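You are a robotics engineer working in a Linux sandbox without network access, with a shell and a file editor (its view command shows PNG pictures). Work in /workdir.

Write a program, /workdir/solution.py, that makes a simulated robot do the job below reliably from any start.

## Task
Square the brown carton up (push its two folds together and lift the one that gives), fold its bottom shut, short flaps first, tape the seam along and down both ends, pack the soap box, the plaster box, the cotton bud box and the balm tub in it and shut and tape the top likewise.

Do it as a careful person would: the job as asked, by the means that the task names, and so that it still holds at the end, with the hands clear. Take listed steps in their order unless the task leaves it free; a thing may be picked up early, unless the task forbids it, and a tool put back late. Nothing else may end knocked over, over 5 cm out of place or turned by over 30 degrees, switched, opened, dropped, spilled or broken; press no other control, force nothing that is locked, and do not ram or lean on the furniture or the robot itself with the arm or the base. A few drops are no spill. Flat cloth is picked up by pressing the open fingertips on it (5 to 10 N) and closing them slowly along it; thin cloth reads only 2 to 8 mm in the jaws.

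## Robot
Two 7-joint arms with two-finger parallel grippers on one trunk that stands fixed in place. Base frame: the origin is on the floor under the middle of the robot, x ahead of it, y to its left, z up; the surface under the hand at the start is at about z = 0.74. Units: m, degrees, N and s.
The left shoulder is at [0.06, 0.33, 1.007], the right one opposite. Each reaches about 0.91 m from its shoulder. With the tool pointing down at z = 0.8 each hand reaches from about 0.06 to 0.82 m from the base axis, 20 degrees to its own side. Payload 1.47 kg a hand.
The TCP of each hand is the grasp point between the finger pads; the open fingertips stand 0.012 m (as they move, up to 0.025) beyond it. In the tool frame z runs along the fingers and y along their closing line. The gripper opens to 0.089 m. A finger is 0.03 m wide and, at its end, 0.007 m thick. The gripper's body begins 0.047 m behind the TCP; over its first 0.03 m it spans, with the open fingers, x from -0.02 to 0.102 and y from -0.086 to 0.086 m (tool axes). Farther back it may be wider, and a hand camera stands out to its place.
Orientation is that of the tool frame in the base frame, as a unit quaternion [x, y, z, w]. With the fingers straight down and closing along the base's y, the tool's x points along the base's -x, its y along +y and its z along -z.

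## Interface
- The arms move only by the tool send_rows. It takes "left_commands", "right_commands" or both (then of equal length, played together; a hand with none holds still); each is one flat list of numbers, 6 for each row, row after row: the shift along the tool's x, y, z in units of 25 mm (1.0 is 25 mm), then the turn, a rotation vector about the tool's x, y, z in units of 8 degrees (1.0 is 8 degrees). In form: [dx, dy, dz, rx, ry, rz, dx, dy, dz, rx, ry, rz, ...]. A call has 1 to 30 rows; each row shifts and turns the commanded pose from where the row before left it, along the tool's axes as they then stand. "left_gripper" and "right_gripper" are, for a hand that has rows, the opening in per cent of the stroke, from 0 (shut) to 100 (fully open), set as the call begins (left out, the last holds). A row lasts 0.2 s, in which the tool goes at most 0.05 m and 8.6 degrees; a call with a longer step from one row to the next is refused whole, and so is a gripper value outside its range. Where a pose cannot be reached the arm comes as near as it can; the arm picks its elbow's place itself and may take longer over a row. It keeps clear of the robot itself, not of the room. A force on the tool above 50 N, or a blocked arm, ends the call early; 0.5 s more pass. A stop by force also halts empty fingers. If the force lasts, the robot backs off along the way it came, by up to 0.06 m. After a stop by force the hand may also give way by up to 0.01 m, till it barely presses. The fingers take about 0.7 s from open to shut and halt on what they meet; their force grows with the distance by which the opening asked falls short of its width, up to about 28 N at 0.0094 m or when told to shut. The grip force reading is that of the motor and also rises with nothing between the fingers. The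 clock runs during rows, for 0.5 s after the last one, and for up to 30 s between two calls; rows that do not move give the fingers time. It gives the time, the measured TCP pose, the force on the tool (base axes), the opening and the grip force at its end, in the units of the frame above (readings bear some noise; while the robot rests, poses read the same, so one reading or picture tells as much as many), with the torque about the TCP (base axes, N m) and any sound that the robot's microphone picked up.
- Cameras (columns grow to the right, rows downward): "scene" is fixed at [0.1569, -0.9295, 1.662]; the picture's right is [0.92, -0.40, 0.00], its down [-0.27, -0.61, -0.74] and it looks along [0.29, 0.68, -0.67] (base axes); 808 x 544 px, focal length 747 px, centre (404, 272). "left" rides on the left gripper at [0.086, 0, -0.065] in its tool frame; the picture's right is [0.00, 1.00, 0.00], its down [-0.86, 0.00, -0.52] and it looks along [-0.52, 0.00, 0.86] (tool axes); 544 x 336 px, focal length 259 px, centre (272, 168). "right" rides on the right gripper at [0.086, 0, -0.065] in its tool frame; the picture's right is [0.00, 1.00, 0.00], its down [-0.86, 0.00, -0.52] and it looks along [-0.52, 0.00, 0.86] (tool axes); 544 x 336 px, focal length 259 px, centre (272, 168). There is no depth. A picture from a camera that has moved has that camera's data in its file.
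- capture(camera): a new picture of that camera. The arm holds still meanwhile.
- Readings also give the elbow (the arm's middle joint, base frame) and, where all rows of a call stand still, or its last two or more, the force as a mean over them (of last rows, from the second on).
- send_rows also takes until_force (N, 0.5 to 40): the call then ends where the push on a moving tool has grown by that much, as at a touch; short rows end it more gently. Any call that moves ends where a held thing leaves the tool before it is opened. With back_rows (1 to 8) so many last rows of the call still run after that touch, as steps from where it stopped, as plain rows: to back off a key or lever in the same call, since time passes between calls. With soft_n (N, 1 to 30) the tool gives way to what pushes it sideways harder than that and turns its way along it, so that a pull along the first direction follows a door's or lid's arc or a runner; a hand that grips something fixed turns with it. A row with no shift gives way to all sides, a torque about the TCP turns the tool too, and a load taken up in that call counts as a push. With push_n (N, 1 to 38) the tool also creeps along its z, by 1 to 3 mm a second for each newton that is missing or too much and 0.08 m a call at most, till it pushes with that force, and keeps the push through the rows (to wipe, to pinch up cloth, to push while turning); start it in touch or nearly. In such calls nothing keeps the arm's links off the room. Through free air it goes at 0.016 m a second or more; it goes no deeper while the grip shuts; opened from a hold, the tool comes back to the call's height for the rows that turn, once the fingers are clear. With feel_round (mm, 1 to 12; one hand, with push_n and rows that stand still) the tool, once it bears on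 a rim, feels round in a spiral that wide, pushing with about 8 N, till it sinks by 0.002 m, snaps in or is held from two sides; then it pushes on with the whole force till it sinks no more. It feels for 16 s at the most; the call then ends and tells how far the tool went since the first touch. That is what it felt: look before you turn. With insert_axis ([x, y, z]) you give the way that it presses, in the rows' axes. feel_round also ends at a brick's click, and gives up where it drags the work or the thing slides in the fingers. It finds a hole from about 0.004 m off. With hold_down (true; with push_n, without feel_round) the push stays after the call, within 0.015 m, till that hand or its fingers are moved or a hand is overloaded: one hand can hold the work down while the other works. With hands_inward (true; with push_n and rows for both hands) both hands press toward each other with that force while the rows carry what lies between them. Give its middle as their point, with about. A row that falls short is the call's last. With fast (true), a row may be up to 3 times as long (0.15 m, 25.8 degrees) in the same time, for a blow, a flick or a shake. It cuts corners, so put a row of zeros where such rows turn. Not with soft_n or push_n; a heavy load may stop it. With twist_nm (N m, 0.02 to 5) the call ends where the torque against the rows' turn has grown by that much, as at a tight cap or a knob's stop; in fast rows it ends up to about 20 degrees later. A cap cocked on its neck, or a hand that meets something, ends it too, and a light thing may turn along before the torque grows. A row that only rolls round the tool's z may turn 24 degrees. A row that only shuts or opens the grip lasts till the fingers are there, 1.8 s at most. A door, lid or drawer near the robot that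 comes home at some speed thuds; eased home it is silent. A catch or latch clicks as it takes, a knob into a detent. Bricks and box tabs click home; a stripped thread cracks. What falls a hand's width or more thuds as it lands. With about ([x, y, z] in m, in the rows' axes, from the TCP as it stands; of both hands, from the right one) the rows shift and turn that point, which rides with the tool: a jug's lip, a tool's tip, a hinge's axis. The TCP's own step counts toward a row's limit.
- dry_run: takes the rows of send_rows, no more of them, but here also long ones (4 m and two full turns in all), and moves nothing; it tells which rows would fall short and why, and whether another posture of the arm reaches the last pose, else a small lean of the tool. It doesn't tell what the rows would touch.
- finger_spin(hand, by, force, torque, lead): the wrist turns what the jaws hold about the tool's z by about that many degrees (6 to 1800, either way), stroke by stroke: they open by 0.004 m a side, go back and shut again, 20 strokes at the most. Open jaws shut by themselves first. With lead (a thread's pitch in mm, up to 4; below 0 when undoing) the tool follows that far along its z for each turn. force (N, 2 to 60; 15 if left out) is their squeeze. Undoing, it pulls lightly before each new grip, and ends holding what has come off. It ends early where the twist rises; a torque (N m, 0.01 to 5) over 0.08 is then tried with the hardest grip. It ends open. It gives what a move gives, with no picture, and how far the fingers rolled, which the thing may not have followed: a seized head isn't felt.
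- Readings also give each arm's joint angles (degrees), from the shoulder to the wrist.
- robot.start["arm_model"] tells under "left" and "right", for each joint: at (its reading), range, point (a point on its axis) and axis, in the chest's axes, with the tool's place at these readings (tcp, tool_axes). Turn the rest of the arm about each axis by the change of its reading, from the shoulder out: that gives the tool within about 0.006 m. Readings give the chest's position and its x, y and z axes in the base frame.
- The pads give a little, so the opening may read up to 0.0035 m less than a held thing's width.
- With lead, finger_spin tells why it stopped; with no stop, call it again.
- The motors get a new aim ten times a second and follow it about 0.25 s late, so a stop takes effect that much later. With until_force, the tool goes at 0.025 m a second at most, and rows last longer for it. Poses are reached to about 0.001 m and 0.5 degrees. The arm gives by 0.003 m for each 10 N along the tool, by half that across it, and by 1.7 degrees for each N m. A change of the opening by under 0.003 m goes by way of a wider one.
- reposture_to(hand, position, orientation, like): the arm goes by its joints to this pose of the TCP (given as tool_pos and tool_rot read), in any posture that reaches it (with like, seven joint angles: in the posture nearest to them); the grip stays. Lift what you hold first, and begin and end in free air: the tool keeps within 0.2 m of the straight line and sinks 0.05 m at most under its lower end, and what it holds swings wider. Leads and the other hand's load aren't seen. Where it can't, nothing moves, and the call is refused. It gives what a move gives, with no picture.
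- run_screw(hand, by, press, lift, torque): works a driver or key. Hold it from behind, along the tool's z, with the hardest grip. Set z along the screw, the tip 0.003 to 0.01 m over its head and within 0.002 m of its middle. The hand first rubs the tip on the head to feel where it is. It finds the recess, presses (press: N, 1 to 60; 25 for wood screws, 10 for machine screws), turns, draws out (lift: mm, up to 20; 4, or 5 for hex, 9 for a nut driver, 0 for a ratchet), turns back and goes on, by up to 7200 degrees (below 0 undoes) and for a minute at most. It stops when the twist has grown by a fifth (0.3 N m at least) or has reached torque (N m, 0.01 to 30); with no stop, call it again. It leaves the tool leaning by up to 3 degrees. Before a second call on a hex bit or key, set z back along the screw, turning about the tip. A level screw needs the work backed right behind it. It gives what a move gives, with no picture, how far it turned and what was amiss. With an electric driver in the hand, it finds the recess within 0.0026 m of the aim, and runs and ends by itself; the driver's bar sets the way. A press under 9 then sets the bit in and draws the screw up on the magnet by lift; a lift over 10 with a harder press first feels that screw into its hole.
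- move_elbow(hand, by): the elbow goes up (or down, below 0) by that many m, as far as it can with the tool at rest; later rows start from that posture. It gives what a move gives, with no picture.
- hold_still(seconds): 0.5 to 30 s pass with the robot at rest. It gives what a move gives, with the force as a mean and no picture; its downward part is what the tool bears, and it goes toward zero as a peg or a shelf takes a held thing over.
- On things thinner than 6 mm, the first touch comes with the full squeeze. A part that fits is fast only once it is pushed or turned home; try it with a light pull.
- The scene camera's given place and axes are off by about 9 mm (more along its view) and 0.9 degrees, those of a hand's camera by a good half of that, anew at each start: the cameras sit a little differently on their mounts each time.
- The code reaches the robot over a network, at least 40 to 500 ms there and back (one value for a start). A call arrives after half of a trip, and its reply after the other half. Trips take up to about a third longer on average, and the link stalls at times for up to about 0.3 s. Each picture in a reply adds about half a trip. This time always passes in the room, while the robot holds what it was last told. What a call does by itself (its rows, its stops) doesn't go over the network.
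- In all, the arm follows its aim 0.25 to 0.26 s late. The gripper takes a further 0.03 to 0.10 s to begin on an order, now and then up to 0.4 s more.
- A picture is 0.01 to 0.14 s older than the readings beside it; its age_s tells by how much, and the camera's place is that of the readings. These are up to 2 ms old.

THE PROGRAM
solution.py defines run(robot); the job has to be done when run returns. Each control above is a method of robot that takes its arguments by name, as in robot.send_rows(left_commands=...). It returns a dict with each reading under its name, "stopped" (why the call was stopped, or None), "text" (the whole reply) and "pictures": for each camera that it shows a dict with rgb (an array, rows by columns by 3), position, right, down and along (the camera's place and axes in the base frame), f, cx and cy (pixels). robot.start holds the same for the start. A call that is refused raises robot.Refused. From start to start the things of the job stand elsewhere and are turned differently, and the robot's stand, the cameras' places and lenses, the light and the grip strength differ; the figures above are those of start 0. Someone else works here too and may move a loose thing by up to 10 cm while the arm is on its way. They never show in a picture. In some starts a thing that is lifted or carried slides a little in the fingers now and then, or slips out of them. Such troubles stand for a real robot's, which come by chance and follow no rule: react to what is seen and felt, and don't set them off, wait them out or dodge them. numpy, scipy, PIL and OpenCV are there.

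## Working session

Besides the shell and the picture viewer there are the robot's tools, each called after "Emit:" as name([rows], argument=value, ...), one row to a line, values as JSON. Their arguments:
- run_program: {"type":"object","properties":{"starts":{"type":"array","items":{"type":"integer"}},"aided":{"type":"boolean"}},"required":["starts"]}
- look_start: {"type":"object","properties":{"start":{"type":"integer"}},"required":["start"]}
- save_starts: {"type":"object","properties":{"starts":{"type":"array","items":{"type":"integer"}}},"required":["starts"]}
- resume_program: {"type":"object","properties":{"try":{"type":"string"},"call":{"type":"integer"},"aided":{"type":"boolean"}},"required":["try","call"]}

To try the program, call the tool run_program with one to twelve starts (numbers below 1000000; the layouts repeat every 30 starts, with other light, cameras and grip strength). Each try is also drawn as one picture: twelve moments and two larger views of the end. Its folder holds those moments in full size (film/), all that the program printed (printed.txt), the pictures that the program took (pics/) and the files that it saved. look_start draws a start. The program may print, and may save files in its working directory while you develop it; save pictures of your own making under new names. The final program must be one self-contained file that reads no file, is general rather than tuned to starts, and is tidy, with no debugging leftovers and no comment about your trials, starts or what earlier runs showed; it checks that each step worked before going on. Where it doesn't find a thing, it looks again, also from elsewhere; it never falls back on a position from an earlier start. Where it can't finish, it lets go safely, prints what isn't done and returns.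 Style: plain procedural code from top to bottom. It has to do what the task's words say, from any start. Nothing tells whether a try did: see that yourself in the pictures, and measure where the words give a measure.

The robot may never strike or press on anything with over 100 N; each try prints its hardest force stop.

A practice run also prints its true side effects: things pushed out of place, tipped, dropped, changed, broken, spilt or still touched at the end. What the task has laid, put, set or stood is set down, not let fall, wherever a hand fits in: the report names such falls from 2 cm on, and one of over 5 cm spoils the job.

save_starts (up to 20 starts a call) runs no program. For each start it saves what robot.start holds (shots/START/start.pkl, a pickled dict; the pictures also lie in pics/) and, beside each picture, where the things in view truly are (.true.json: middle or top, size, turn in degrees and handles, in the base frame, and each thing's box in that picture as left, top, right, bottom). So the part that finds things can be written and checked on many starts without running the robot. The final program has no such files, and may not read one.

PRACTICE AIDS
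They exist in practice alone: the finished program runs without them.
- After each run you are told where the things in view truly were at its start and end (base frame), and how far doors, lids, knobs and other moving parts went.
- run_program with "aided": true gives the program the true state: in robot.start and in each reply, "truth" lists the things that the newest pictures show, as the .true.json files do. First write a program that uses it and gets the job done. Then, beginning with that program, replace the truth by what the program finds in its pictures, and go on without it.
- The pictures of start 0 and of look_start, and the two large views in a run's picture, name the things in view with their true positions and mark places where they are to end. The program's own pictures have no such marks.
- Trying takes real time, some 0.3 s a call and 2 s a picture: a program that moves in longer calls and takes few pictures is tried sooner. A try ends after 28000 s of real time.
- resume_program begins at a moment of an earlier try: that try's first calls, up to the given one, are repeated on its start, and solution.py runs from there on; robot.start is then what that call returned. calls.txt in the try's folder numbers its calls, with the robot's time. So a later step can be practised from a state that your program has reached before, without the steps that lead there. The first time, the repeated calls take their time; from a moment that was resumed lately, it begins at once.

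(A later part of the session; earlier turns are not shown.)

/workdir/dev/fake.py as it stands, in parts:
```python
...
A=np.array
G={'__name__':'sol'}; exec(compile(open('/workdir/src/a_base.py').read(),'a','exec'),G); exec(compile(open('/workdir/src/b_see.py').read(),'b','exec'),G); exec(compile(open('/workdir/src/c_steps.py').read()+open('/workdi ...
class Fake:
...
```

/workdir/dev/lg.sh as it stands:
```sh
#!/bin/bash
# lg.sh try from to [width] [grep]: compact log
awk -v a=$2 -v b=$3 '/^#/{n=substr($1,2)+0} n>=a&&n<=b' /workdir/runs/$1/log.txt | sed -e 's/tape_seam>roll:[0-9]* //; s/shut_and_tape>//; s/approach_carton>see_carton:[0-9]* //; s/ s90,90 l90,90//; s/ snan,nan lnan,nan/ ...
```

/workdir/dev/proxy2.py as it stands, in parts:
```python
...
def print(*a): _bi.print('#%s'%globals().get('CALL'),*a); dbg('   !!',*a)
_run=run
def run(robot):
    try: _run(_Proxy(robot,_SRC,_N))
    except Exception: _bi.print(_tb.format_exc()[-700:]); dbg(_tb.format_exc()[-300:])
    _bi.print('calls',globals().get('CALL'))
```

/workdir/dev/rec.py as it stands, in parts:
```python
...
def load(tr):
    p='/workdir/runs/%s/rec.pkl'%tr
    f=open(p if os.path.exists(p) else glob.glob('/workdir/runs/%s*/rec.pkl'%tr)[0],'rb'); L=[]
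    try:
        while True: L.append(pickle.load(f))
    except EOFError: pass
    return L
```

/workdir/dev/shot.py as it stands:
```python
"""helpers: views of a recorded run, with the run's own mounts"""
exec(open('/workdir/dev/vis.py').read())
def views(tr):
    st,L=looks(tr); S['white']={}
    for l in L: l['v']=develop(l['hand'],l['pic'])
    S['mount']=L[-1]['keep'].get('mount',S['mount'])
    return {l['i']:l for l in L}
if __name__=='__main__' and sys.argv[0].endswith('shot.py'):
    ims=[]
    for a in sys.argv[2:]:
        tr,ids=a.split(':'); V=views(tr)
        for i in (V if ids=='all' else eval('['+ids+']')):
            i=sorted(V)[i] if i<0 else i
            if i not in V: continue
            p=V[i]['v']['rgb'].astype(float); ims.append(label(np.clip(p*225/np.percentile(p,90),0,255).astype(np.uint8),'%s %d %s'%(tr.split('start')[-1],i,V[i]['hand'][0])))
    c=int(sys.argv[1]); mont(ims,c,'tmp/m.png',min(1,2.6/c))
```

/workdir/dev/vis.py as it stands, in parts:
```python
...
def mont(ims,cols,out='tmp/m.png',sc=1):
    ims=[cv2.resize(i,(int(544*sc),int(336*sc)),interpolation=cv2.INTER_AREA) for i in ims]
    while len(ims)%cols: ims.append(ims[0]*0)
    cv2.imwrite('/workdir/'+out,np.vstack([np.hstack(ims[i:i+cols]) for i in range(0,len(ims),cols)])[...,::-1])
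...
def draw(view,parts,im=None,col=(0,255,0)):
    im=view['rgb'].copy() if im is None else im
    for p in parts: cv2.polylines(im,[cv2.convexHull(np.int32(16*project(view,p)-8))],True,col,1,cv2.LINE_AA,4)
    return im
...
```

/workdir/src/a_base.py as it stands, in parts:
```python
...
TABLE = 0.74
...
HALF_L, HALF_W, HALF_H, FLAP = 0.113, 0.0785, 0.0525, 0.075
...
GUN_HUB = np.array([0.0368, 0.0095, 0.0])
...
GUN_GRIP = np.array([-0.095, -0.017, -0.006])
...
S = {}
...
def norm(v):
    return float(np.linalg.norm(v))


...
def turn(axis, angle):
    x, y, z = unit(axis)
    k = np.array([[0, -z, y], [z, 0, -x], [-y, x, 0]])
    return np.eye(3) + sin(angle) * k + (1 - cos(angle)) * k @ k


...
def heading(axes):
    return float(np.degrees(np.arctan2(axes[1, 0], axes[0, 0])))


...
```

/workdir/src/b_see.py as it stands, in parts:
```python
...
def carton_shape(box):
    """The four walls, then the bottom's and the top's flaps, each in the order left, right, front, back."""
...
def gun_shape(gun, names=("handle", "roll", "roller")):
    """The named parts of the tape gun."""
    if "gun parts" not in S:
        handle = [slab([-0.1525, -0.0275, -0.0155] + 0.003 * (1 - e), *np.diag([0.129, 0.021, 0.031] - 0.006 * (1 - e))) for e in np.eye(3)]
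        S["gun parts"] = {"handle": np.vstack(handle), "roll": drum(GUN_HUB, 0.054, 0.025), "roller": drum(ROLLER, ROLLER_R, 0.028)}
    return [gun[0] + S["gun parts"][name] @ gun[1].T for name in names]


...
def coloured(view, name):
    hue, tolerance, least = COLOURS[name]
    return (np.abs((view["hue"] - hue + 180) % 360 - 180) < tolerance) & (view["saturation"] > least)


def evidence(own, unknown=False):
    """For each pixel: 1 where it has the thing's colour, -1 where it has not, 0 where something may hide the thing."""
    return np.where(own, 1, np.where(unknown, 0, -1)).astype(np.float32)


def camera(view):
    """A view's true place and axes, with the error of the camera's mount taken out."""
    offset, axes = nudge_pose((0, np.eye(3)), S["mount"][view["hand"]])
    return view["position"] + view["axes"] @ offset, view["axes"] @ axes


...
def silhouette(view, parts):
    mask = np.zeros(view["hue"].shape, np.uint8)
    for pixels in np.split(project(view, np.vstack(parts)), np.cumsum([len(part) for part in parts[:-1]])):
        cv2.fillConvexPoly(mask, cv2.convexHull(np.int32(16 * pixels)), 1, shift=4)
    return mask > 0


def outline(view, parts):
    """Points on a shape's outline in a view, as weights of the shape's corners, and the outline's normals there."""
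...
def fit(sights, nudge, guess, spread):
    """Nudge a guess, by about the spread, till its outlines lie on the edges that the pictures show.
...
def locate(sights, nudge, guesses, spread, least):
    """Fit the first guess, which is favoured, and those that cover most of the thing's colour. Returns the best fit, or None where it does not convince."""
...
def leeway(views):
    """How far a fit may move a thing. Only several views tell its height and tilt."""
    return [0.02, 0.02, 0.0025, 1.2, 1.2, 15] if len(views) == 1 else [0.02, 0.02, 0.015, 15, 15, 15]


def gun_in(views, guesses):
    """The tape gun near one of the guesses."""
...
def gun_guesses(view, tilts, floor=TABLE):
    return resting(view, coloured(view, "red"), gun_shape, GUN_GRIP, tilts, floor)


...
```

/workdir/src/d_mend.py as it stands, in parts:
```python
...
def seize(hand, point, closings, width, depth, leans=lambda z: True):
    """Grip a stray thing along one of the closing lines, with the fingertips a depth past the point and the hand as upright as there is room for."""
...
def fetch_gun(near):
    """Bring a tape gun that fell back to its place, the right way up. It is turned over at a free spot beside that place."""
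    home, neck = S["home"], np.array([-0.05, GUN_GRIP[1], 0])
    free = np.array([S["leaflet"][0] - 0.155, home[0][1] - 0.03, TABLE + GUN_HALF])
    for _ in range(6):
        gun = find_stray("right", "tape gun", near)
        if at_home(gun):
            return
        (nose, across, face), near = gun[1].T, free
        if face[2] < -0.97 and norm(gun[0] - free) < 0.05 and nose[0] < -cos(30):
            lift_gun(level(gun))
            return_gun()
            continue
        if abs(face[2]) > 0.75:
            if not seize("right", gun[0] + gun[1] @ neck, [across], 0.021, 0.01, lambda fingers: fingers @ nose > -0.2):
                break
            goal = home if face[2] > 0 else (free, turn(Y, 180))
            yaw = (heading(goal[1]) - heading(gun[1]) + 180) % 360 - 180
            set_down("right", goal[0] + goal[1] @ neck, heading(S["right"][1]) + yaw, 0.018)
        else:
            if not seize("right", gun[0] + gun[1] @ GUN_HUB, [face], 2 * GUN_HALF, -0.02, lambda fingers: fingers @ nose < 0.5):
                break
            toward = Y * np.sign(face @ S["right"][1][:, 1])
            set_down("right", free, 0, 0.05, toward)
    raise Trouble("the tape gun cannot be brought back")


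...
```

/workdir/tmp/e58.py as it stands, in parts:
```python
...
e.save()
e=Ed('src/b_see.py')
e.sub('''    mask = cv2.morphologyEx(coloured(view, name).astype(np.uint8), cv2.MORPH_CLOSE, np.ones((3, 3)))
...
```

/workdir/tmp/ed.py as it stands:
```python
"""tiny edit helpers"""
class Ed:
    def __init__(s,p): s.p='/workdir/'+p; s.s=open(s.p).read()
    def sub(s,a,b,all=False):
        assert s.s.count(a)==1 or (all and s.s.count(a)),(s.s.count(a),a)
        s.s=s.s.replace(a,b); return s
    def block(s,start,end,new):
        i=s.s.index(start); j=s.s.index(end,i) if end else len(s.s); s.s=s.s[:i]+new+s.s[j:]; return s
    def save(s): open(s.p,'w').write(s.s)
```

View /workdir/tmp/m.png

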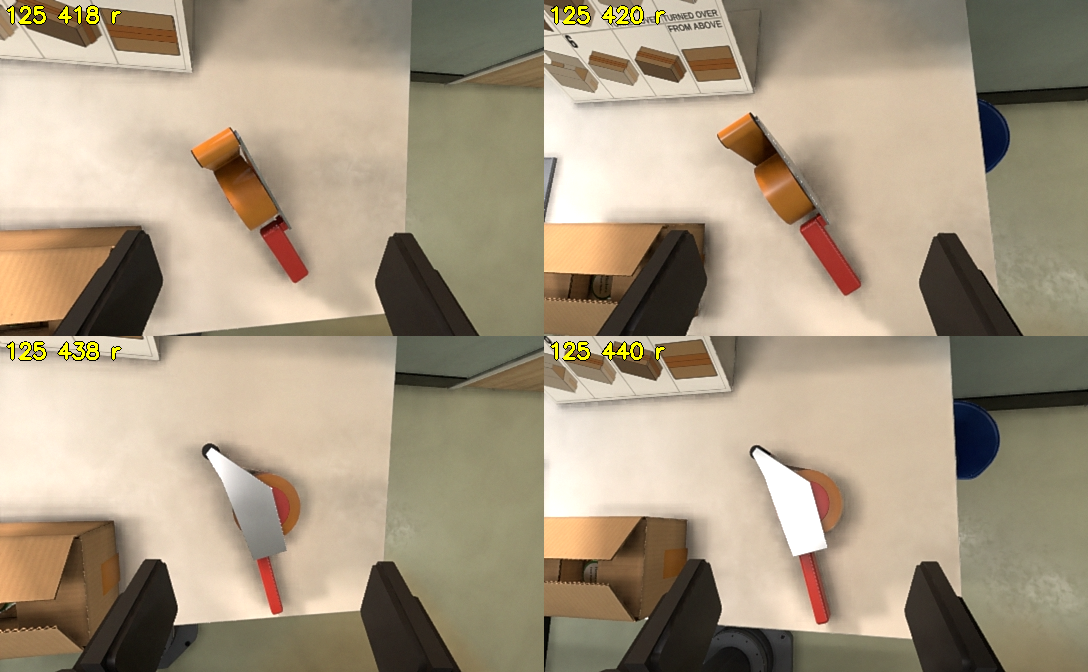

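```bash
cd /workdir; cat > tmp/g1.py <<'E'
import sys,glob
exec(open('/workdir/dev/shot.py').read().split("if __name__")[0])
t='058_start125'; V=views(t); L=load(t)
S['box']=L[419][4]['box']
vs=[V[418]['v'],V[420]['v']]
print([x for x in L[420][2]['truth'] if 'gun' in x['name']])
sights=[]
for view in vs:
    red, card, carton = coloured(view, "red"), coloured(view, "card"), silhouette(view, carton_shape(S["box"]))
    sights += [(view, evidence(red, view["black"]), lambda gun: gun_shape(gun, ["handle"])),
               (view, evidence(red | card & ~carton, view["black"] | card), lambda gun: gun_shape(gun, ["handle", "roll"]))]
ims=[]
for roll,pitch in ((90,-7),(-90,-22)):
    g=(np.array([.605,-.382,.789]),turn(Z,32)@turn(Y,pitch)@turn(X,roll))
    for _ in range(2): g,m=fit(sights,nudge_pose,g,leeway(vs))
    print(roll,g[0].round(3),g[1][2].round(2),m)
    ims+=[draw(v,gun_shape(g)) for v in vs]
ims=[cv2.resize(i[80:320,90:478],(544,336)) for i in ims]
mont(ims,2)
E
python tmp/g1.py
```

```text
[{'name': 'red tape gun', 'centre': [0.605, -0.382, 0.789], 'size': [0.307, 0.125, 0.058], 'yaw': 32.0, 'tilt': 90, 'foot_top_z': [0.676, 0.903], 'handles': [[0.526, -0.432, 0.772]]}]
90 [ 0.603 -0.376  0.784] [ 0.06  0.99 -0.1 ] 171.8957528957529
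-90 [ 0.603 -0.378  0.792] [ 0.35 -0.93  0.1 ] 193.97014925373134
```

View /workdir/tmp/m.png

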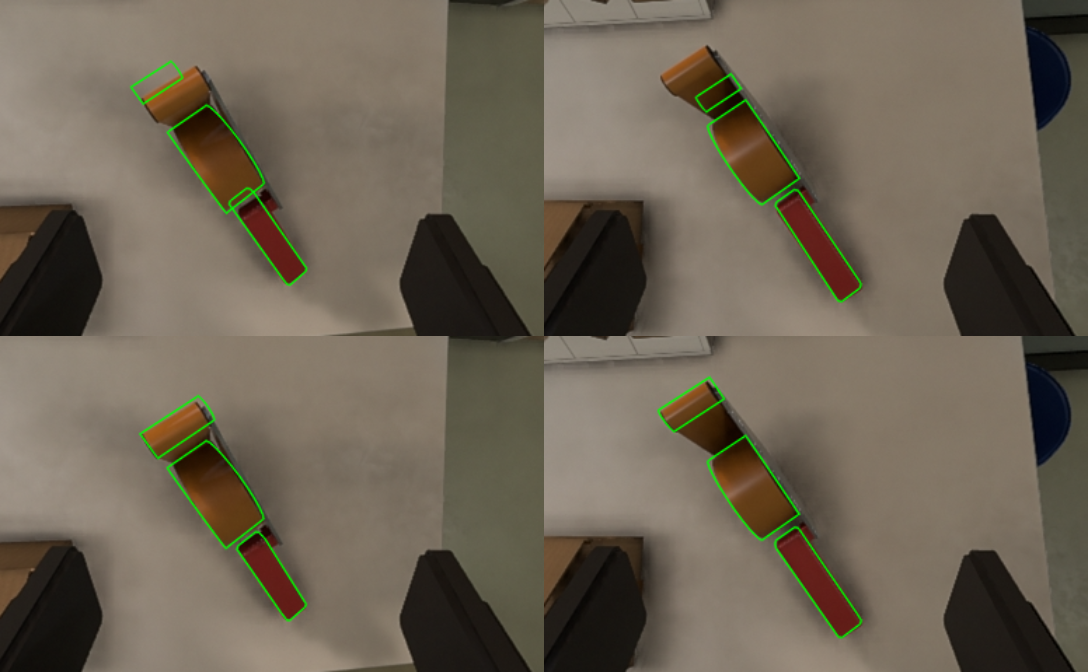

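```bash
cd /workdir; cat > tmp/g2.py <<'E'
import sys,glob
exec(open('/workdir/dev/shot.py').read().split("if __name__")[0])
t='058_start125'; V=views(t); L=load(t)
v=V[440]['v']; g=(np.array([.564,-.438,.768]),turn(Z,14.5)@turn(X,180))
p,a=camera(v)
for px in ((793-544,555-336),(826-544,546-336),(810-544,483-336),(757-544,448-336),(752-544,453-336),(777-544,520-336)):
    r=a@[*(np.array(px)-v['centre'])/v['f'],1]; w=p+r*(.797-p[2])/r[2]; print(((w-g[0])@g[1]*1000).round())
E
python tmp/g2.py
```

```text
[-39. -31. -29.]
[-37.  22. -29.]
[ 64.  22. -29.]
[147. -50. -29.]
[141. -60. -29.]
[ 21. -44. -29.]
```

```bash
cd /workdir; cat > tmp/e.py <<'E'
import sys; sys.path.insert(0,'/workdir/tmp')
from ed import Ed
Ed('src/b_see.py').sub('''lambda gun: gun_shape(gun, ["handle", "roll"]))]
    return locate(sights, nudge_pose, guesses, leeway(views), 35 * len(views))
''','''gun_shape)]
    gun = locate(sights, nudge_pose, guesses, leeway(views), 35 * len(views))
    if gun and len(views) > 1:
        # Rolled over about the line from its handle to its hub, the gun has nearly the same outline.
        axes = gun[1] @ turn(GUN_HUB - GUN_GRIP, 180)
        gun = locate(sights, nudge_pose, [gun, (gun[0] + (gun[1] - axes) @ GUN_HUB, axes)], leeway(views), 35 * len(views))
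    return gun
''').save()
Ed('src/d_mend.py').sub('''    home, neck = S["home"], np.array([-0.05, GUN_GRIP[1], 0])
''','''    home = S["home"]
''').sub('''            if not seize("right", gun[0] + gun[1] @ neck, [across], 0.021, 0.01, lambda fingers: fingers @ nose > -0.2):
''','''            # The side plate covers the handle's neck where it lies uppermost.
            neck = np.array([-0.05 if face[2] > 0 else -0.062, GUN_GRIP[1], 0])
            if not seize("right", gun[0] + gun[1] @ neck, [across], 0.021, 0.01, lambda fingers: fingers @ nose > -0.1):
''').save()
E
python tmp/e.py
cat > tmp/rg4.py <<'E'
import sys,glob
exec(open('/workdir/dev/shot.py').read().split("if __name__")[0])
tilts = [turn(Y, pitch) @ turn(X, roll) for pitch, roll in product((0, 25, 50, -20), range(0, 360, 45))]
for d in sorted(glob.glob('/workdir/runs/05[5678]*')):
    t=d.split('/')[-1]; V=views(t); L=load(t); o=[]
    for i,l in V.items():
        v=l['v']; fr=[f[0] for f in L[i][3]]
        T={x['name']:x for x in L[i][2].get('truth',[])}.get('red tape gun')
        if not T: continue
        S['box']=L[i][4].get('box'); tr=np.array(T['centre']); g=0
        if fr[-1] in('lift_gun','return_gun') or 'look_down' in fr and 'take_gun' in fr:
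            g=gun_in([v],gun_guesses(v,[np.eye(3)]))
        elif 'fetch_gun' in fr and i-2 in V and i<460:
            vs=[V[i-2]['v'],v]; g=gun_in(vs,[x for w,f in product(vs,(TABLE,S['box']['mid'][2]+HALF_H)) for x in gun_guesses(w,tilts,f)]); o.append('STRAY %s t%s'%(g and g[1][2].round(1),T['tilt']))
        if g!=0: o.append('None' if g is None else '%.0f/%.0f q%d'%(1000*norm((g[0]-tr)[:2]),(heading(g[1])-T['yaw']+90)%180-90,S['q']))
    print(t[4:],' '.join(o))
E
timeout 570 python tmp/rg4.py
```

```text
start34 1/0 q204 STRAY [ 0. -0.  1.] t0 1/0 q238 STRAY [0. 0. 1.] t0 1/0 q230 1/0 q209 2/-0 q196
start53 2/-1 q186 2/-0 q191 2/-1 q203 4/0 q166 3/0 q194 2/0 q203
start66 2/0 q190 2/-0 q178 2/-0 q211 2/-0 q192
start68 2/0 q181 2/0 q176 1/0 q168 3/-0 q192 176/-0 q139 3/0 q181
start100 1/-0 q200 3/-0 q198
start107 3/-1 q206 2/0 q187 3/0 q207 3/-0 q168
start114 1/-1 q205 2/-1 q196 2/-1 q215 STRAY [-0. -0.  1.] t0 1/-0 q248 STRAY [0. 0. 1.] t0 1/0 q236 1/0 q209 3/-0 q170 1/-0 q206 2/0 q190
start115 1/0 q187 1/0 q202 0/-0 q189 1/-0 q184
start116 2/-0 q201 3/0 q200 1/0 q196 3/-0 q198
start98 2/1 q212 2/-0 q131
start100 1/-0 q206 3/0 q186 1/0 q200 3/0 q204
start115 0/0 q193 2/0 q196 1/0 q185 1/0 q189
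start123 1/0 q197 STRAY [ 0. -0.  1.] t0 1/-0 q225 1/-1 q215 2/0 q179 1/0 q222 3/-0 q204 1/-0 q213 3/-0 q188
start98 3/1 q208 3/1 q177 2/0 q224 3/-0 q172
start120 3/-0 q196 3/-0 q218 2/-0 q175 3/-0 q212
start122 1/-0 q159 3/-0 q218 2/0 q187 3/0 q215 3/-0 q184
start125 1/-1 q155 3/-1 q184 3/-1 q193 2/-1 q168 STRAY [ 0.3 -0.9  0.1] t90 5/1 q207 STRAY [ 0.1  0.  -1. ] t176 1/-1 q100 STRAY [ 0.1  0.  -1. ] t176 1/-1 q101
start127 2/-1 q204 2/0 q187 2/-0 q215 2/-0 q182
start129 1/0 q145 3/-0 q196 4/-0 q200 3/-0 q213 4/-1 q204
start131 1/0 q130 4/-0 q213 5/-1 q202 4/-1 q211 4/0 q197
```

```bash
cd /workdir; cat dev/mk.sh; bash dev/mk.sh see 058_start125 440
```

```text
#!/bin/bash
# mk.sh truth|see [try N]
cd /workdir
{ cat src/a_base.py; [ $1 = truth ] && cat src/b_truth.py || cat src/b_see.py; cat src/c_steps.py src/d_mend.py; [ $1 = see ] && sed -n '/^def true_box/,/^def see_carton/p' src/b_truth.py | head -n -1
if [ -n "$2" ]; then echo "_SRC='$(ls -d /workdir/runs/$2*)/rec.pkl'; _N=$3"; else echo "_SRC=None; _N=0"; fi; echo "_DROP=${DROP:-None}"; cat dev/proxy2.py; } > solution.py; python -m py_compile solution.py
```

Emit:
resume_program(try="058_start125", call=440, aided=true)

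```text
start 125: the program ran to its end; ended at 1703 s after 255 calls; force stops 0; side effects: none; picture: runs/059_start125/film.png
truly, at the start (base frame, m): brown carton middle [0.571, -0.005, 0.742], turned -90.0 degrees; soap box middle [0.524, 0.305, 0.761], turned -90.0 degrees; brown carton inside top [0.526, -0.005, 0.818], turned -90.0 degrees; plaster box middle [0.524, 0.215, 0.759], turned -90.0 degrees; cotton bud box middle [0.646, 0.305, 0.763], turned -90.0 degrees; balm tub middle [0.646, 0.215, 0.762], turned -90.0 degrees; brown carton back bottom flap middle [0.482, -0.155, 0.751], turned to 0.0 degrees (shut 90.0, open 0.0); brown carton right bottom flap middle [0.486, -0.19, 0.744], turned to -0.0 degrees (shut 90.0, open 0.0); brown carton back wall middle [0.571, -0.155, 0.751], turned to 178.0 degrees (shut 90.0, open 0.0); brown carton right wall middle [0.571, -0.19, 0.744], turned to 2.0 degrees (shut 90.0, open 0.0); brown carton front bottom flap middle [0.482, -0.005, 0.742], turned to 0.0 degrees (shut 90.0, open 0.0); brown carton left bottom flap middle [0.486, 0.03, 0.748], turned to 0.0 degrees (shut 90.0, open 0.0); goods board middle [0.586, 0.26, 0.744], turned -90.0 degrees; brown carton left wall middle [0.571, 0.03, 0.748], turned to 2.0 degrees (shut 90.0, open 0.0); brown carton back top flap middle [0.66, -0.155, 0.751], turned to 0.0 degrees (shut 90.0, open 0.0); brown carton right top flap middle [0.656, -0.19, 0.744], turned to -0.0 degrees (shut 90.0, open 0.0)
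truly, at the end (base frame, m): brown carton middle [0.577, -0.084, 0.792], turned -90.0 degrees; brown carton left top flap middle [0.5, -0.011, 0.839], turned to 90.0 degrees (shut 90.0, open 0.0); brown carton right top flap middle [0.5, -0.159, 0.839], turned to 90.0 degrees (shut 90.0, open 0.0); brown carton left wall middle [0.499, 0.027, 0.792], turned to 89.8 degrees (shut 90.0, open 0.0); brown carton right wall middle [0.5, -0.197, 0.792], turned to 89.8 degrees (shut 90.0, open 0.0); brown carton front top flap middle [0.539, -0.085, 0.843], turned to 90.3 degrees (shut 90.0, open 0.0); brown carton back top flap middle [0.461, -0.085, 0.843], turned to 90.3 degrees (shut 90.0, open 0.0); goods board middle [0.586, 0.26, 0.744], turned -90.0 degrees; red tape gun middle [0.649, -0.423, 0.769], turned 6.0 degrees; brown carton back wall middle [0.423, -0.085, 0.792], turned to 90.2 degrees (shut 90.0, open 0.0)
truly, parts that move: brown carton back bottom flap turns from 90 (shut) to 0 (open) degrees: 0 at the start, 0 to 90.3 on the way, 90 at the end; brown carton right bottom flap turns from 90 (shut) to 0 (open) degrees: -0 at the start, -0 to 142.6 on the way, 89.7 at the end; brown carton back wall turns from 90 (shut) to 0 (open) degrees: 178 at the start, 45 to 178 on the way, 90.2 at the end; brown carton right wall turns from 90 (shut) to 0 (open) degrees: 2 at the start, 2 to 135 on the way, 89.8 at the end; brown carton front bottom flap turns from 90 (shut) to 0 (open) degrees: 0 at the start, 0 to 90.3 on the way, 90 at the end; brown carton left bottom flap turns from 90 (shut) to 0 (open) degrees: 0 at the start, 0 to 141.9 on the way, 89.7 at the end; brown carton left wall turns from 90 (shut) to 0 (open) degrees: 2 at the start, 2 to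 135 on the way, 89.8 at the end; brown carton back top flap turns from 90 (shut) to 0 (open) degrees: 0 at the start, -2.5 to 90.3 on the way, 90.3 at the end
#405 Trouble: a thing slipped out of the right hand
REPLAY MISMATCH at call 428 send_rows send_rows
REPLAY MISMATCH at call 429 send_rows send_rows
REPLAY MISMATCH at call 430 send_rows send_rows
#543 Trouble: a thing slipped out of the right hand
calls 695
```

```bash
cd /workdir; bash dev/lg.sh 059_start125 441 600 200 'seize|set_down|fetch|lift_gun|return_gun|Trouble|release|advance>touch' | sed -e 's/ B\[[^]]*\] y[-0-9]* W[0-9]* up\( s[^ ]* l[^ ]*\)\?//' | head -130
```

```text
#441 seize>swing:276 t1080 R[500,-437,1040] F[-1,0,0] w79 q4,-6,-17,111,-2,74,-26
#442 seize>grip:260 t1083 R[500,-437,1040] F[0,0,0] w41
#443 advance>touch:307 t1091 R[500,-437,878] F[0,0,0] w41
#444 advance>touch:307 t1096 R[500,-438,778] F[-1,-1,0] w41
#445 seize>grip:260 t1098 R[500,-438,778] F[0,0,0] w22
#446 fetch_gun>seize:1323 t1101 R[500,-438,879] F[0,1,-5] w22 tap[564,-439,866] y14 t178
#447 fetch_gun>set_down:1341 t1104 R[499,-438,960] F[0,0,-4] w22 tap[565,-438,971] y18 t156
#448 fetch_gun>set_down:1341 t1107 R[581,-453,960] F[1,1,-5] w22 tap[628,-406,960] y65 t158
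#449 fetch_gun>set_down:1341 t1109 R[664,-468,959] F[1,0,-4] w22 tap[668,-405,941] y106 t159
#450 fetch_gun>set_down:1342 t1111 R[664,-468,912] F[1,0,-3] w22 tap[659,-404,899] y110 t178
#451 fetch_gun>set_down:1343 t1117 R[664,-469,784] F[0,0,-5] w22 tap[660,-404,770] y110 t178
#452 fetch_gun>set_down:1344 t1119 R[665,-469,784] F[0,-1,-2] w22
#453 release>grip:260 t1120 R[664,-468,784] F[0,0,0] w47 tap[659,-406,767] y110 t176
#454 fetch_gun>set_down:1346 t1123 R[663,-469,863] F[0,-1,0] w47
#455 set_down>rise:291 t1125 R[655,-464,1058] F[0,0,0] w47
#459 fetch_gun>find_stray:1277 PIC right
#461 fetch_gun>find_stray:1277 PIC right =gun_in [660,-404,767] y109 up0,0,-10 q117
#462 seize>swing:276 t1143 R[609,-480,1086] F[0,0,0] w47 q-21,5,1,96,16,64,8
#463 seize>swing:276 t1145 R[662,-469,1041] F[-1,1,0] w47 q-11,29,-3,65,2,84,57
#464 seize>grip:260 t1147 R[662,-469,1040] F[0,0,0] w41
#465 advance>touch:307 t1154 R[662,-467,878] F[0,-1,0] w41
#466 advance>touch:307 t1159 R[664,-468,780] F[0,1,0] w41
#467 seize>grip:260 t1162 R[663,-468,779] F[0,-1,0] w22
#468 fetch_gun>seize:1323 t1165 R[662,-469,878] F[1,0,-4] w22 tap[659,-407,864] y109 t178
#469 fetch_gun>set_down:1341 t1167 R[661,-470,959] F[0,-1,-4] w22 tap[666,-409,940] y106 t160
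#470 fetch_gun>set_down:1341 t1170 R[663,-468,960] F[0,0,-4] w22 tap[635,-420,929] y141 t160
#471 fetch_gun>set_down:1341 t1172 R[665,-468,962] F[0,-1,-5] w22 tap[614,-454,925] y-179 t160
#472 fetch_gun>set_down:1342 t1174 R[664,-469,914] F[-1,0,-4] w22 tap[604,-451,899] y180 t179
#473 fetch_gun>set_down:1343 t1180 R[663,-469,783] F[0,0,1] w22 tap[603,-451,769] y180 t179
#474 fetch_gun>set_down:1344 t1182 R[664,-469,784] F[0,-1,-2] w22
#475 release>grip:260 t1184 R[662,-469,784] F[0,0,0] w47
#476 fetch_gun>set_down:1346 t1186 R[664,-468,862] F[-1,0,-1] w47
#477 set_down>rise:291 t1189 R[653,-466,1061] F[1,0,0] w47
#480 fetch_gun>find_stray:1277 PIC right
#482 fetch_gun>find_stray:1277 PIC right =gun_in [603,-451,769] y180 up1,0,-10 q104
#483 fetch_gun>lift_gun:908 t1204 R[698,-469,986] F[0,0,0] w56
#484 lift_gun>touch:307 t1210 R[699,-472,858] F[0,0,0] w56
#485 fetch_gun>lift_gun:910 PIC right =gun_in [605,-450,767] y180 up0,0,-10 q159
#486 lift_gun>touch:307 t1213 R[700,-471,828] F[1,-1,0] w56
#487 lift_gun>touch:307 t1215 R[700,-470,788] F[0,0,1] w56
#488 fetch_gun>lift_gun:920 t1218 R[701,-469,788] F[0,-1,0] w22
#489 fetch_gun>lift_gun:925 t1224 R[551,-466,994] F[0,0,-4] w22 tap[499,-449,883] y-179 t119
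#490 lift_gun>grip:260 t1226 R[551,-467,994] F[1,-1,-4] w22
#491 fetch_gun>lift_gun:927 t1228 R[549,-466,1034] F[0,1,-4] w22 tap[498,-449,922] y-179 t119
#492 lift_gun>wait:264 t1230 R[549,-466,1034] F[0,0,-4] w22
#494 fetch_gun>return_gun:962 t1235 R[662,-437,1043] F[1,1,-4] w22 tap[726,-413,940] y5 t62
#495 return_gun>see_held_gun:595 PIC right =see_he True roller 25,34,263 tau 87 grip -98,-19,-14 q120
#496 fetch_gun>return_gun:964 t1238 R[661,-438,1009] F[-1,0,-4] w22 tap[727,-414,908] y5 t61
#497 fetch_gun>return_gun:965 t1241 R[662,-438,983] F[-1,0,-2] w22 tap[728,-413,881] y6 t60 STOP row 7 (right hand): the force on the tool changed by as muc
#498 fetch_gun>return_gun:966 t1246 R[538,-452,794] F[0,0,-2] w22 tap[646,-422,775] y6 t3
#499 fetch_gun>return_gun:967 t1249 R[538,-452,781] F[0,0,-1] w22 tap[645,-422,769] y6 t0 STOP row 6 (right hand): the force on the tool changed by as muc
#500 release>grip:260 t1252 R[540,-452,782] F[0,1,-1] w56
#501 fetch_gun>return_gun:969 t1253 R[540,-451,850] F[-1,0,0] w56
#502 fetch_gun>return_gun:970 PIC right =gun_in [649,-420,771] y6 up0,0,10 q216
#503 return_gun>rise:291 t1256 R[540,-453,1001] F[0,0,0] w56
#506 fetch_gun>find_stray:1277 PIC right
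#508 fetch_gun>find_stray:1277 PIC right =gun_in [646,-421,772] y6 up0,0,10 q226
#531 take_gun>lift_gun:908 t1317 L[493,-114,868] F[-1,1,11] w61 R[552,-447,988] F[1,0,0] w56
#532 lift_gun>touch:307 t1323 L[493,-114,868] F[-2,1,13] w61 R[555,-447,857] F[0,0,0] w56
#533 take_gun>lift_gun:910 PIC right =gun_in [648,-421,772] y6 up0,0,10 q177
#534 lift_gun>touch:307 t1326 L[493,-114,868] F[-2,2,12] w61 R[556,-447,829] F[1,1,1] w56
#535 lift_gun>touch:307 t1329 L[493,-114,868] F[-2,1,12] w61 R[556,-447,787] F[0,0,1] w56
#536 take_gun>lift_gun:920 t1331 L[493,-114,868] F[-2,0,12] w61 R[556,-446,788] F[-1,-2,3] w22
#537 take_gun>lift_gun:925 t1338 L[493,-114,868] F[-2,1,13] w61 R[704,-432,993] F[0,0,-4] w22 tap[752,-410,889] y4 t65
#538 lift_gun>grip:260 t1340 L[493,-114,868] F[-2,2,13] w61 R[705,-432,993] F[0,0,-3] w22
#539 take_gun>lift_gun:927 t1342 L[493,-114,868] F[-2,0,12] w61 R[704,-433,1034] F[0,-1,-4] w22 tap[753,-411,930] y5 t64
#540 lift_gun>wait:264 t1343 L[493,-114,868] F[-1,1,12] w61 R[704,-433,1034] F[0,0,-4] w22
#543 bring_gun>advance:302 t1349 L[493,-114,873] F[-2,-1,5] w60 STOP row 1 (right hand): the held thing left the tool; the comma !! Trouble: a thing slipped out 
#556 fetch_gun>find_stray:1277 PIC right
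#558 fetch_gun>find_stray:1277 PIC right =gun_in [626,-386,772] y61 up0,0,10 q214
#559 seize>swing:276 t1389 R[618,-439,1040] F[0,0,-1] w88 q-8,19,-4,80,2,82,-73
#560 seize>grip:260 t1391 R[618,-439,1040] F[0,0,0] w41
#561 advance>touch:307 t1398 R[618,-440,887] F[0,0,1] w41
#562 advance>touch:307 t1403 R[617,-439,786] F[0,0,1] w41
#563 seize>grip:260 t1405 R[617,-439,786] F[-1,0,0] w22
#564 fetch_gun>seize:1323 t1409 R[617,-440,887] F[0,0,-4] w22 tap[626,-388,870] y61 t0
#565 fetch_gun>set_down:1341 t1411 R[618,-439,960] F[0,0,-4] w22 tap[632,-388,943] y63 t22
#566 fetch_gun>set_down:1341 t1413 R[608,-441,960] F[1,0,-4] w22 tap[643,-399,951] y38 t22
#567 fetch_gun>set_down:1341 t1415 R[599,-443,959] F[0,0,-4] w22 tap[650,-420,958] y9 t22
#568 fetch_gun>set_down:1342 t1417 R[599,-443,913] F[0,0,-3] w22 tap[646,-421,896] y6 t0
#569 fetch_gun>set_down:1343 t1424 R[600,-442,786] F[0,0,-6] w22 tap[647,-419,769] y6 t0 STOP row 4 (right hand): the force on the tool changed by as muc
#570 fetch_gun>set_down:1344 t1425 R[601,-443,786] F[1,0,-2] w22 STOP row 1 (right hand): the force on the tool changed by as muc
#571 release>grip:260 t1427 R[600,-442,786] F[0,0,0] w47
#572 fetch_gun>set_down:1346 t1430 R[600,-442,865] F[0,1,0] w47
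#573 set_down>rise:291 t1432 R[602,-444,1058] F[-1,0,0] w47
#576 fetch_gun>find_stray:1277 PIC right
#578 fetch_gun>find_stray:1277 PIC right =gun_in [649,-419,772] y6 up0,0,10 q227
```

```bash
cd /workdir; for d in runs/049* runs/05*; do grep -H -B1 "slipped out\|does not hang" $d/log.txt | grep "#" | sed -e 's/runs.//; s/.log.txt//' | cut -c1-120; done 2>/dev/null | head -50; grep -h "held thing left" runs/05[4-9]*/log.txt | awk '{print $2}' | sed 's/:.*//' | sort | uniq -c
```

```text
054_start53-#300 pack>approach_carton:590 t582 L[484,-16,987] F[0,-2,-1] w42 R[477,-313,970] F[0,0,-1] w59 bud[484,80,75
054_start68-#437 let_go>return_gun:901 t842 L[370,250,1001] F[-0,-0,0] w60
055_start34-#181 shut_and_tape>return_gun:941 t400 L[518,4,1020] F[-0,0,-1] w59 tap[586,-548,769] y-2 t0
055_start34-#354 pack:1169 t714 L[484,110,998] F[-1,0,-0] w44 B[487,-90,792] y-3 W88 up s-0,0 l-1,-1 bal[481,45,769] y17
055_start53-#237 pack:1167 t479 L[716,349,982] F[0,0,1] w44 soa[731,347,761] y99 t0 <thud>
056_start114-#396 lift_gun>grip:260 t790 L[400,-116,868] F[-3,2,14] w61 R[550,-460,994] F[-0,-1,0] w0 B[406,-87,792] y-2
057_start123-#110 lift_gun>grip:260 t256 L[405,-166,942] F[-1,1,13] w58 R[543,-472,994] F[1,-0,-1] w0
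058_start125-#405 bring_gun>advance:302 t964 L[489,-111,868] F[-2,1,12] w60 B[498,-84,792] y0 W90 up s90,90 l90,90 soa[5
058_start131-#239 pack:1186 t581 R[433,-311,972] F[0,0,-1] w60
059_start125-#405 bring_gun>advance:302 t964 L[489,-111,868] F[-2,1,12] w60 B[498,-84,792] y0 W90 up s90,90 l90,90 soa[5
059_start125-#543 bring_gun>advance:302 t1349 L[493,-114,873] F[-2,-1,5] w60 B[498,-84,792] y0 W90 up s89,90 l86,86 STOP
      4 bring_gun>advance
      5 let_go
      1 let_go>return_gun
      2 pack
      1 pack>approach_carton
      2 shut_and_tape>return_gun
     80 shut_and_tape>tape_seam
     17 square_up
      2 take_gun>lift_gun
```

```bash
cd /workdir; bash dev/lg.sh 058_start127 100 260 170 'bring_gun|tape_seam:109|return_gun|pack:118[0-9]|pack:119[0-4]|approach_work' | sed -e 's/ B\[[^]]*\] y[-0-9]* W[0-9]* \(up\|bo\)\( s[^ ]* l[^ ]*\)\?//'; bash dev/lg.sh 058_start122 100 125 170 'bring_gun'
```

```text
#112 bring_gun>advance:302 t260 L[431,-163,942] F[-2,1,13] w61 R[578,-456,1013] F[-1,0,-3] w22 tap[588,-370,934] y84 t89
#113 bring_gun>advance:302 t263 L[431,-163,942] F[-1,0,12] w61 R[599,-206,1000] F[1,0,-3] w22 tap[609,-112,930] y85 t90
#114 bring_gun>advance:302 t265 L[431,-163,942] F[0,0,11] w61 R[591,-62,1038] F[0,0,-4] w22 tap[598,8,944] y85 t90
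#115 bring_gun>advance:302 t266 L[431,-163,942] F[0,1,12] w61 R[516,7,1124] F[0,0,-3] w22 tap[521,52,1016] y85 t90
#116 bring_gun>advance:302 t268 L[431,-163,942] F[0,-1,11] w61 R[458,33,1125] F[0,0,-4] w22 tap[462,58,1011] y80 t90
#118 bring_gun>advance:302 t270 L[431,-163,942] F[-1,1,12] w61 R[456,32,1121] F[0,0,-5] w22 tap[461,57,1007] y74 t89 b86 s-149 h-58 v0 f0.6 a-85
#174 tape_seam:1092 t379 L[443,-67,1011] F[0,0,1] w60 R[416,-452,1119] F[-1,-1,-4] w22
#175 tape_seam:1093 t380 L[458,9,1019] F[-1,0,1] w60 R[417,-451,1119] F[0,0,-5] w22
#176 return_gun:957 t384 R[685,-460,1044] F[-1,-1,-4] w22 tap[746,-449,943] y-5 t60
#177 return_gun>see_held_gun:590 PIC right =see_he True roller -43,35,259 tau 100 grip -96,-16,1 q53
#178 return_gun:959 t385 R[684,-460,1012] F[0,-1,-3] w22 tap[745,-449,912] y-6 t60
#179 return_gun:960 t387 R[684,-460,982] F[0,0,-4] w22 tap[746,-449,881] y-6 t60
#180 return_gun:961 t393 R[550,-450,807] F[0,-1,-1] w22 tap[654,-442,780] y-5 t5
#181 return_gun:962 t394 R[549,-449,791] F[-1,0,-1] w22 tap[653,-441,771] y-5 t2
#183 return_gun:964 t398 R[549,-449,860] F[-1,0,-1] w56
#184 return_gun:965 PIC right =gun_in [654,-442,771] y-5 up0,0,10 q187
#185 return_gun>rise:291 t400 R[548,-449,999] F[0,0,-1] w56
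#235 pack:1186 t484 L[432,256,979] F[0,0,-1] w52 soa[435,256,962] y-90 t0
#236 pack:1188 t486 L[434,115,999] F[-1,0,-1] w52 soa[436,117,983] y-45 t0
#237 approach_work>approach_carton:631 t488 L[434,-132,983] F[1,0,-1] w52 R[427,-312,971] F[-1,-1,0] w60 soa[435,-130,966] y-2 t0

#108 bring_gun>advance:302 t284 L[400,-163,942] F[-2,2,12] w61 R[533,-460,1015] F[-1,0,-4] w22 tap[541,-371,933] y84 t89
#109 bring_gun>advance:302 t287 L[400,-163,942] F[-2,1,12] w61 R[559,-212,1001] F[0,0,-4] w22 tap[567,-116,927] y85 t90
#110 bring_gun>advance:302 t289 L[400,-163,942] F[-2,1,12] w61 R[552,-65,1039] F[0,0,-4] w22 tap[558,5,940] y85 t90
#111 bring_gun>advance:302 t291 L[400,-163,942] F[-1,3,12] w61 R[492,6,1122] F[-1,-1,-4] w22 tap[495,52,1010] y86 t90
#112 bring_gun>advance:302 t293 L[400,-163,942] F[-2,2,13] w61 R[435,34,1124] F[0,0,-4] w22 tap[436,59,1005] y86 t90
#114 bring_gun>advance:302 t296 L[400,-164,942] F[-1,2,11] w61 R[433,34,1123] F[0,0,-4] w22 b86 s-152 h-61 v3 f0.3 a240
```

```bash
cd /workdir; sed -i 's|echo "_DROP=${DROP:-None}";|echo "_DROP=${DROP:-None}; _STOP=${STOP:-None}";|' dev/mk.sh; python - <<'E'
import sys; sys.path.insert(0,'/workdir/tmp')
from ed import Ed
Ed('dev/proxy2.py').sub('''_run=run
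''','''class _End(Exception): pass
if _STOP:
    _sf=globals()[_STOP]
    def _stop(*a,**k):
        r=_sf(*a,**k)
        if globals().get('CALL',0)>_N+2: raise _End()
        return r
    globals()[_STOP]=_stop
_run=run
''').sub("    except Exception: _bi","    except _End: _bi.print('stopped early')\n    except Exception: _bi").save()
E
cat > dev/rl.sh <<'E'
#!/bin/bash
# rl.sh try from to [width]: recovery log
bash /workdir/dev/lg.sh $1 $2 $3 400 | grep -vE '^#[0-9]+ (look_down>(swing|grip|rise)|find_stray>swing|seize>grip|let_go>rise|set_down>rise|.*PIC (left|right)$)' | sed -e 's/ B\[[^]]*\] y[-0-9]* W[0-9]* \(up\|bo\|ly\)\( s[^ ]* l[^ ]*\)\?//; s/STOP row \([0-9]*\) ([a-z]* hand): the force on the tool changed by.*as muc/STOP\1/; s/ t[0-9][0-9][0-9]* \([LR]\)/ \1/; s/fetch_g[a-z]*>//' | cut -c1-${4:-170}
E
DROP="(113,6)" STOP="'fetch_gun'" bash dev/mk.sh see 058_start127 112
```

```text
(no output)
```

Emit:
resume_program(try="058_start127", call=112, aided=true)

```text
start 127: the program ran to its end; ended at 974 s after 372 calls; force stops 0; side effects: none; picture: runs/060_start127/film.png
truly, at the start (base frame, m): brown carton middle [0.521, -0.055, 0.742], turned -90.0 degrees; soap box middle [0.474, 0.255, 0.761], turned -90.0 degrees; brown carton inside top [0.476, -0.055, 0.818], turned -90.0 degrees; plaster box middle [0.474, 0.165, 0.759], turned -90.0 degrees; cotton bud box middle [0.596, 0.255, 0.763], turned -90.0 degrees; balm tub middle [0.596, 0.165, 0.762], turned -90.0 degrees; brown carton back bottom flap middle [0.432, -0.205, 0.751], turned to 0.0 degrees (shut 90.0, open 0.0); brown carton back wall middle [0.521, -0.205, 0.751], turned to 178.0 degrees (shut 90.0, open 0.0); brown carton front bottom flap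 middle [0.432, -0.055, 0.742], turned to 0.0 degrees (shut 90.0, open 0.0); brown carton left bottom flap middle [0.436, -0.02, 0.748], turned to 0.0 degrees (shut 90.0, open 0.0); goods board middle [0.536, 0.21, 0.744], turned -90.0 degrees; brown carton left wall middle [0.521, -0.02, 0.748], turned to 2.0 degrees (shut 90.0, open 0.0); brown carton back top flap middle [0.61, -0.205, 0.751], turned to 0.0 degrees (shut 90.0, open 0.0); brown carton front top flap middle [0.61, -0.055, 0.742], turned to 0.0 degrees (shut 90.0, open 0.0); brown carton left top flap middle [0.606, -0.02, 0.748], turned to 0.0 degrees (shut 90.0, open 0.0); red tape gun middle [0.657, -0.441, 0.769], turned -4.0 degrees
truly, at the end (base frame, m): brown carton middle [0.513, -0.089, 0.792], turned -92.0 degrees; brown carton right top flap middle [0.434, -0.161, 0.839], turned to 90.0 degrees (shut 90.0, open 0.0); brown carton left top flap middle [0.438, -0.014, 0.839], turned to 90.0 degrees (shut 90.0, open 0.0); brown carton right wall middle [0.432, -0.199, 0.792], turned to 89.7 degrees (shut 90.0, open 0.0); brown carton left wall middle [0.439, 0.024, 0.792], turned to 89.7 degrees (shut 90.0, open 0.0); goods board middle [0.536, 0.21, 0.744], turned -90.0 degrees; brown carton back top flap middle [0.397, -0.087, 0.843], turned to 90.3 degrees (shut 90.0, open 0.0); brown carton front top flap middle [0.474, -0.088, 0.843], turned to 90.3 degrees (shut 90.0, open 0.0); brown carton back wall middle [0.359, -0.086, 0.792], turned to 90.3 degrees (shut 90.0, open 0.0); red tape gun middle [0.649, -0.439, 0.769], turned -6.0 degrees
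truly, parts that move: brown carton back bottom flap turns from 90 (shut) to 0 (open) degrees: 0 at the start, 0 to 90.3 on the way, 90 at the end; brown carton back wall turns from 90 (shut) to 0 (open) degrees: 178 at the start, 45 to 178 on the way, 90.3 at the end; brown carton front bottom flap turns from 90 (shut) to 0 (open) degrees: 0 at the start, 0 to 90.3 on the way, 90 at the end; brown carton left bottom flap turns from 90 (shut) to 0 (open) degrees: 0 at the start, 0 to 140.9 on the way, 89.7 at the end; brown carton left wall turns from 90 (shut) to 0 (open) degrees: 2 at the start, 2 to 135 on the way, 89.7 at the end; brown carton back top flap turns from 90 (shut) to 0 (open) degrees: 0 at the start, -2.9 to 90.3 on the way, 90.3 at the end; brown carton front top flap turns from 90 (shut) to 0 (open) degrees: 0 at the start, -2.6 to 90.3 on the way, 90.3 at the end; brown carton left top flap turns from 90 (shut) to 0 (open) degrees: 0 at the start, 0 to 137.2 on the way, 90 at the end
calls 484
```

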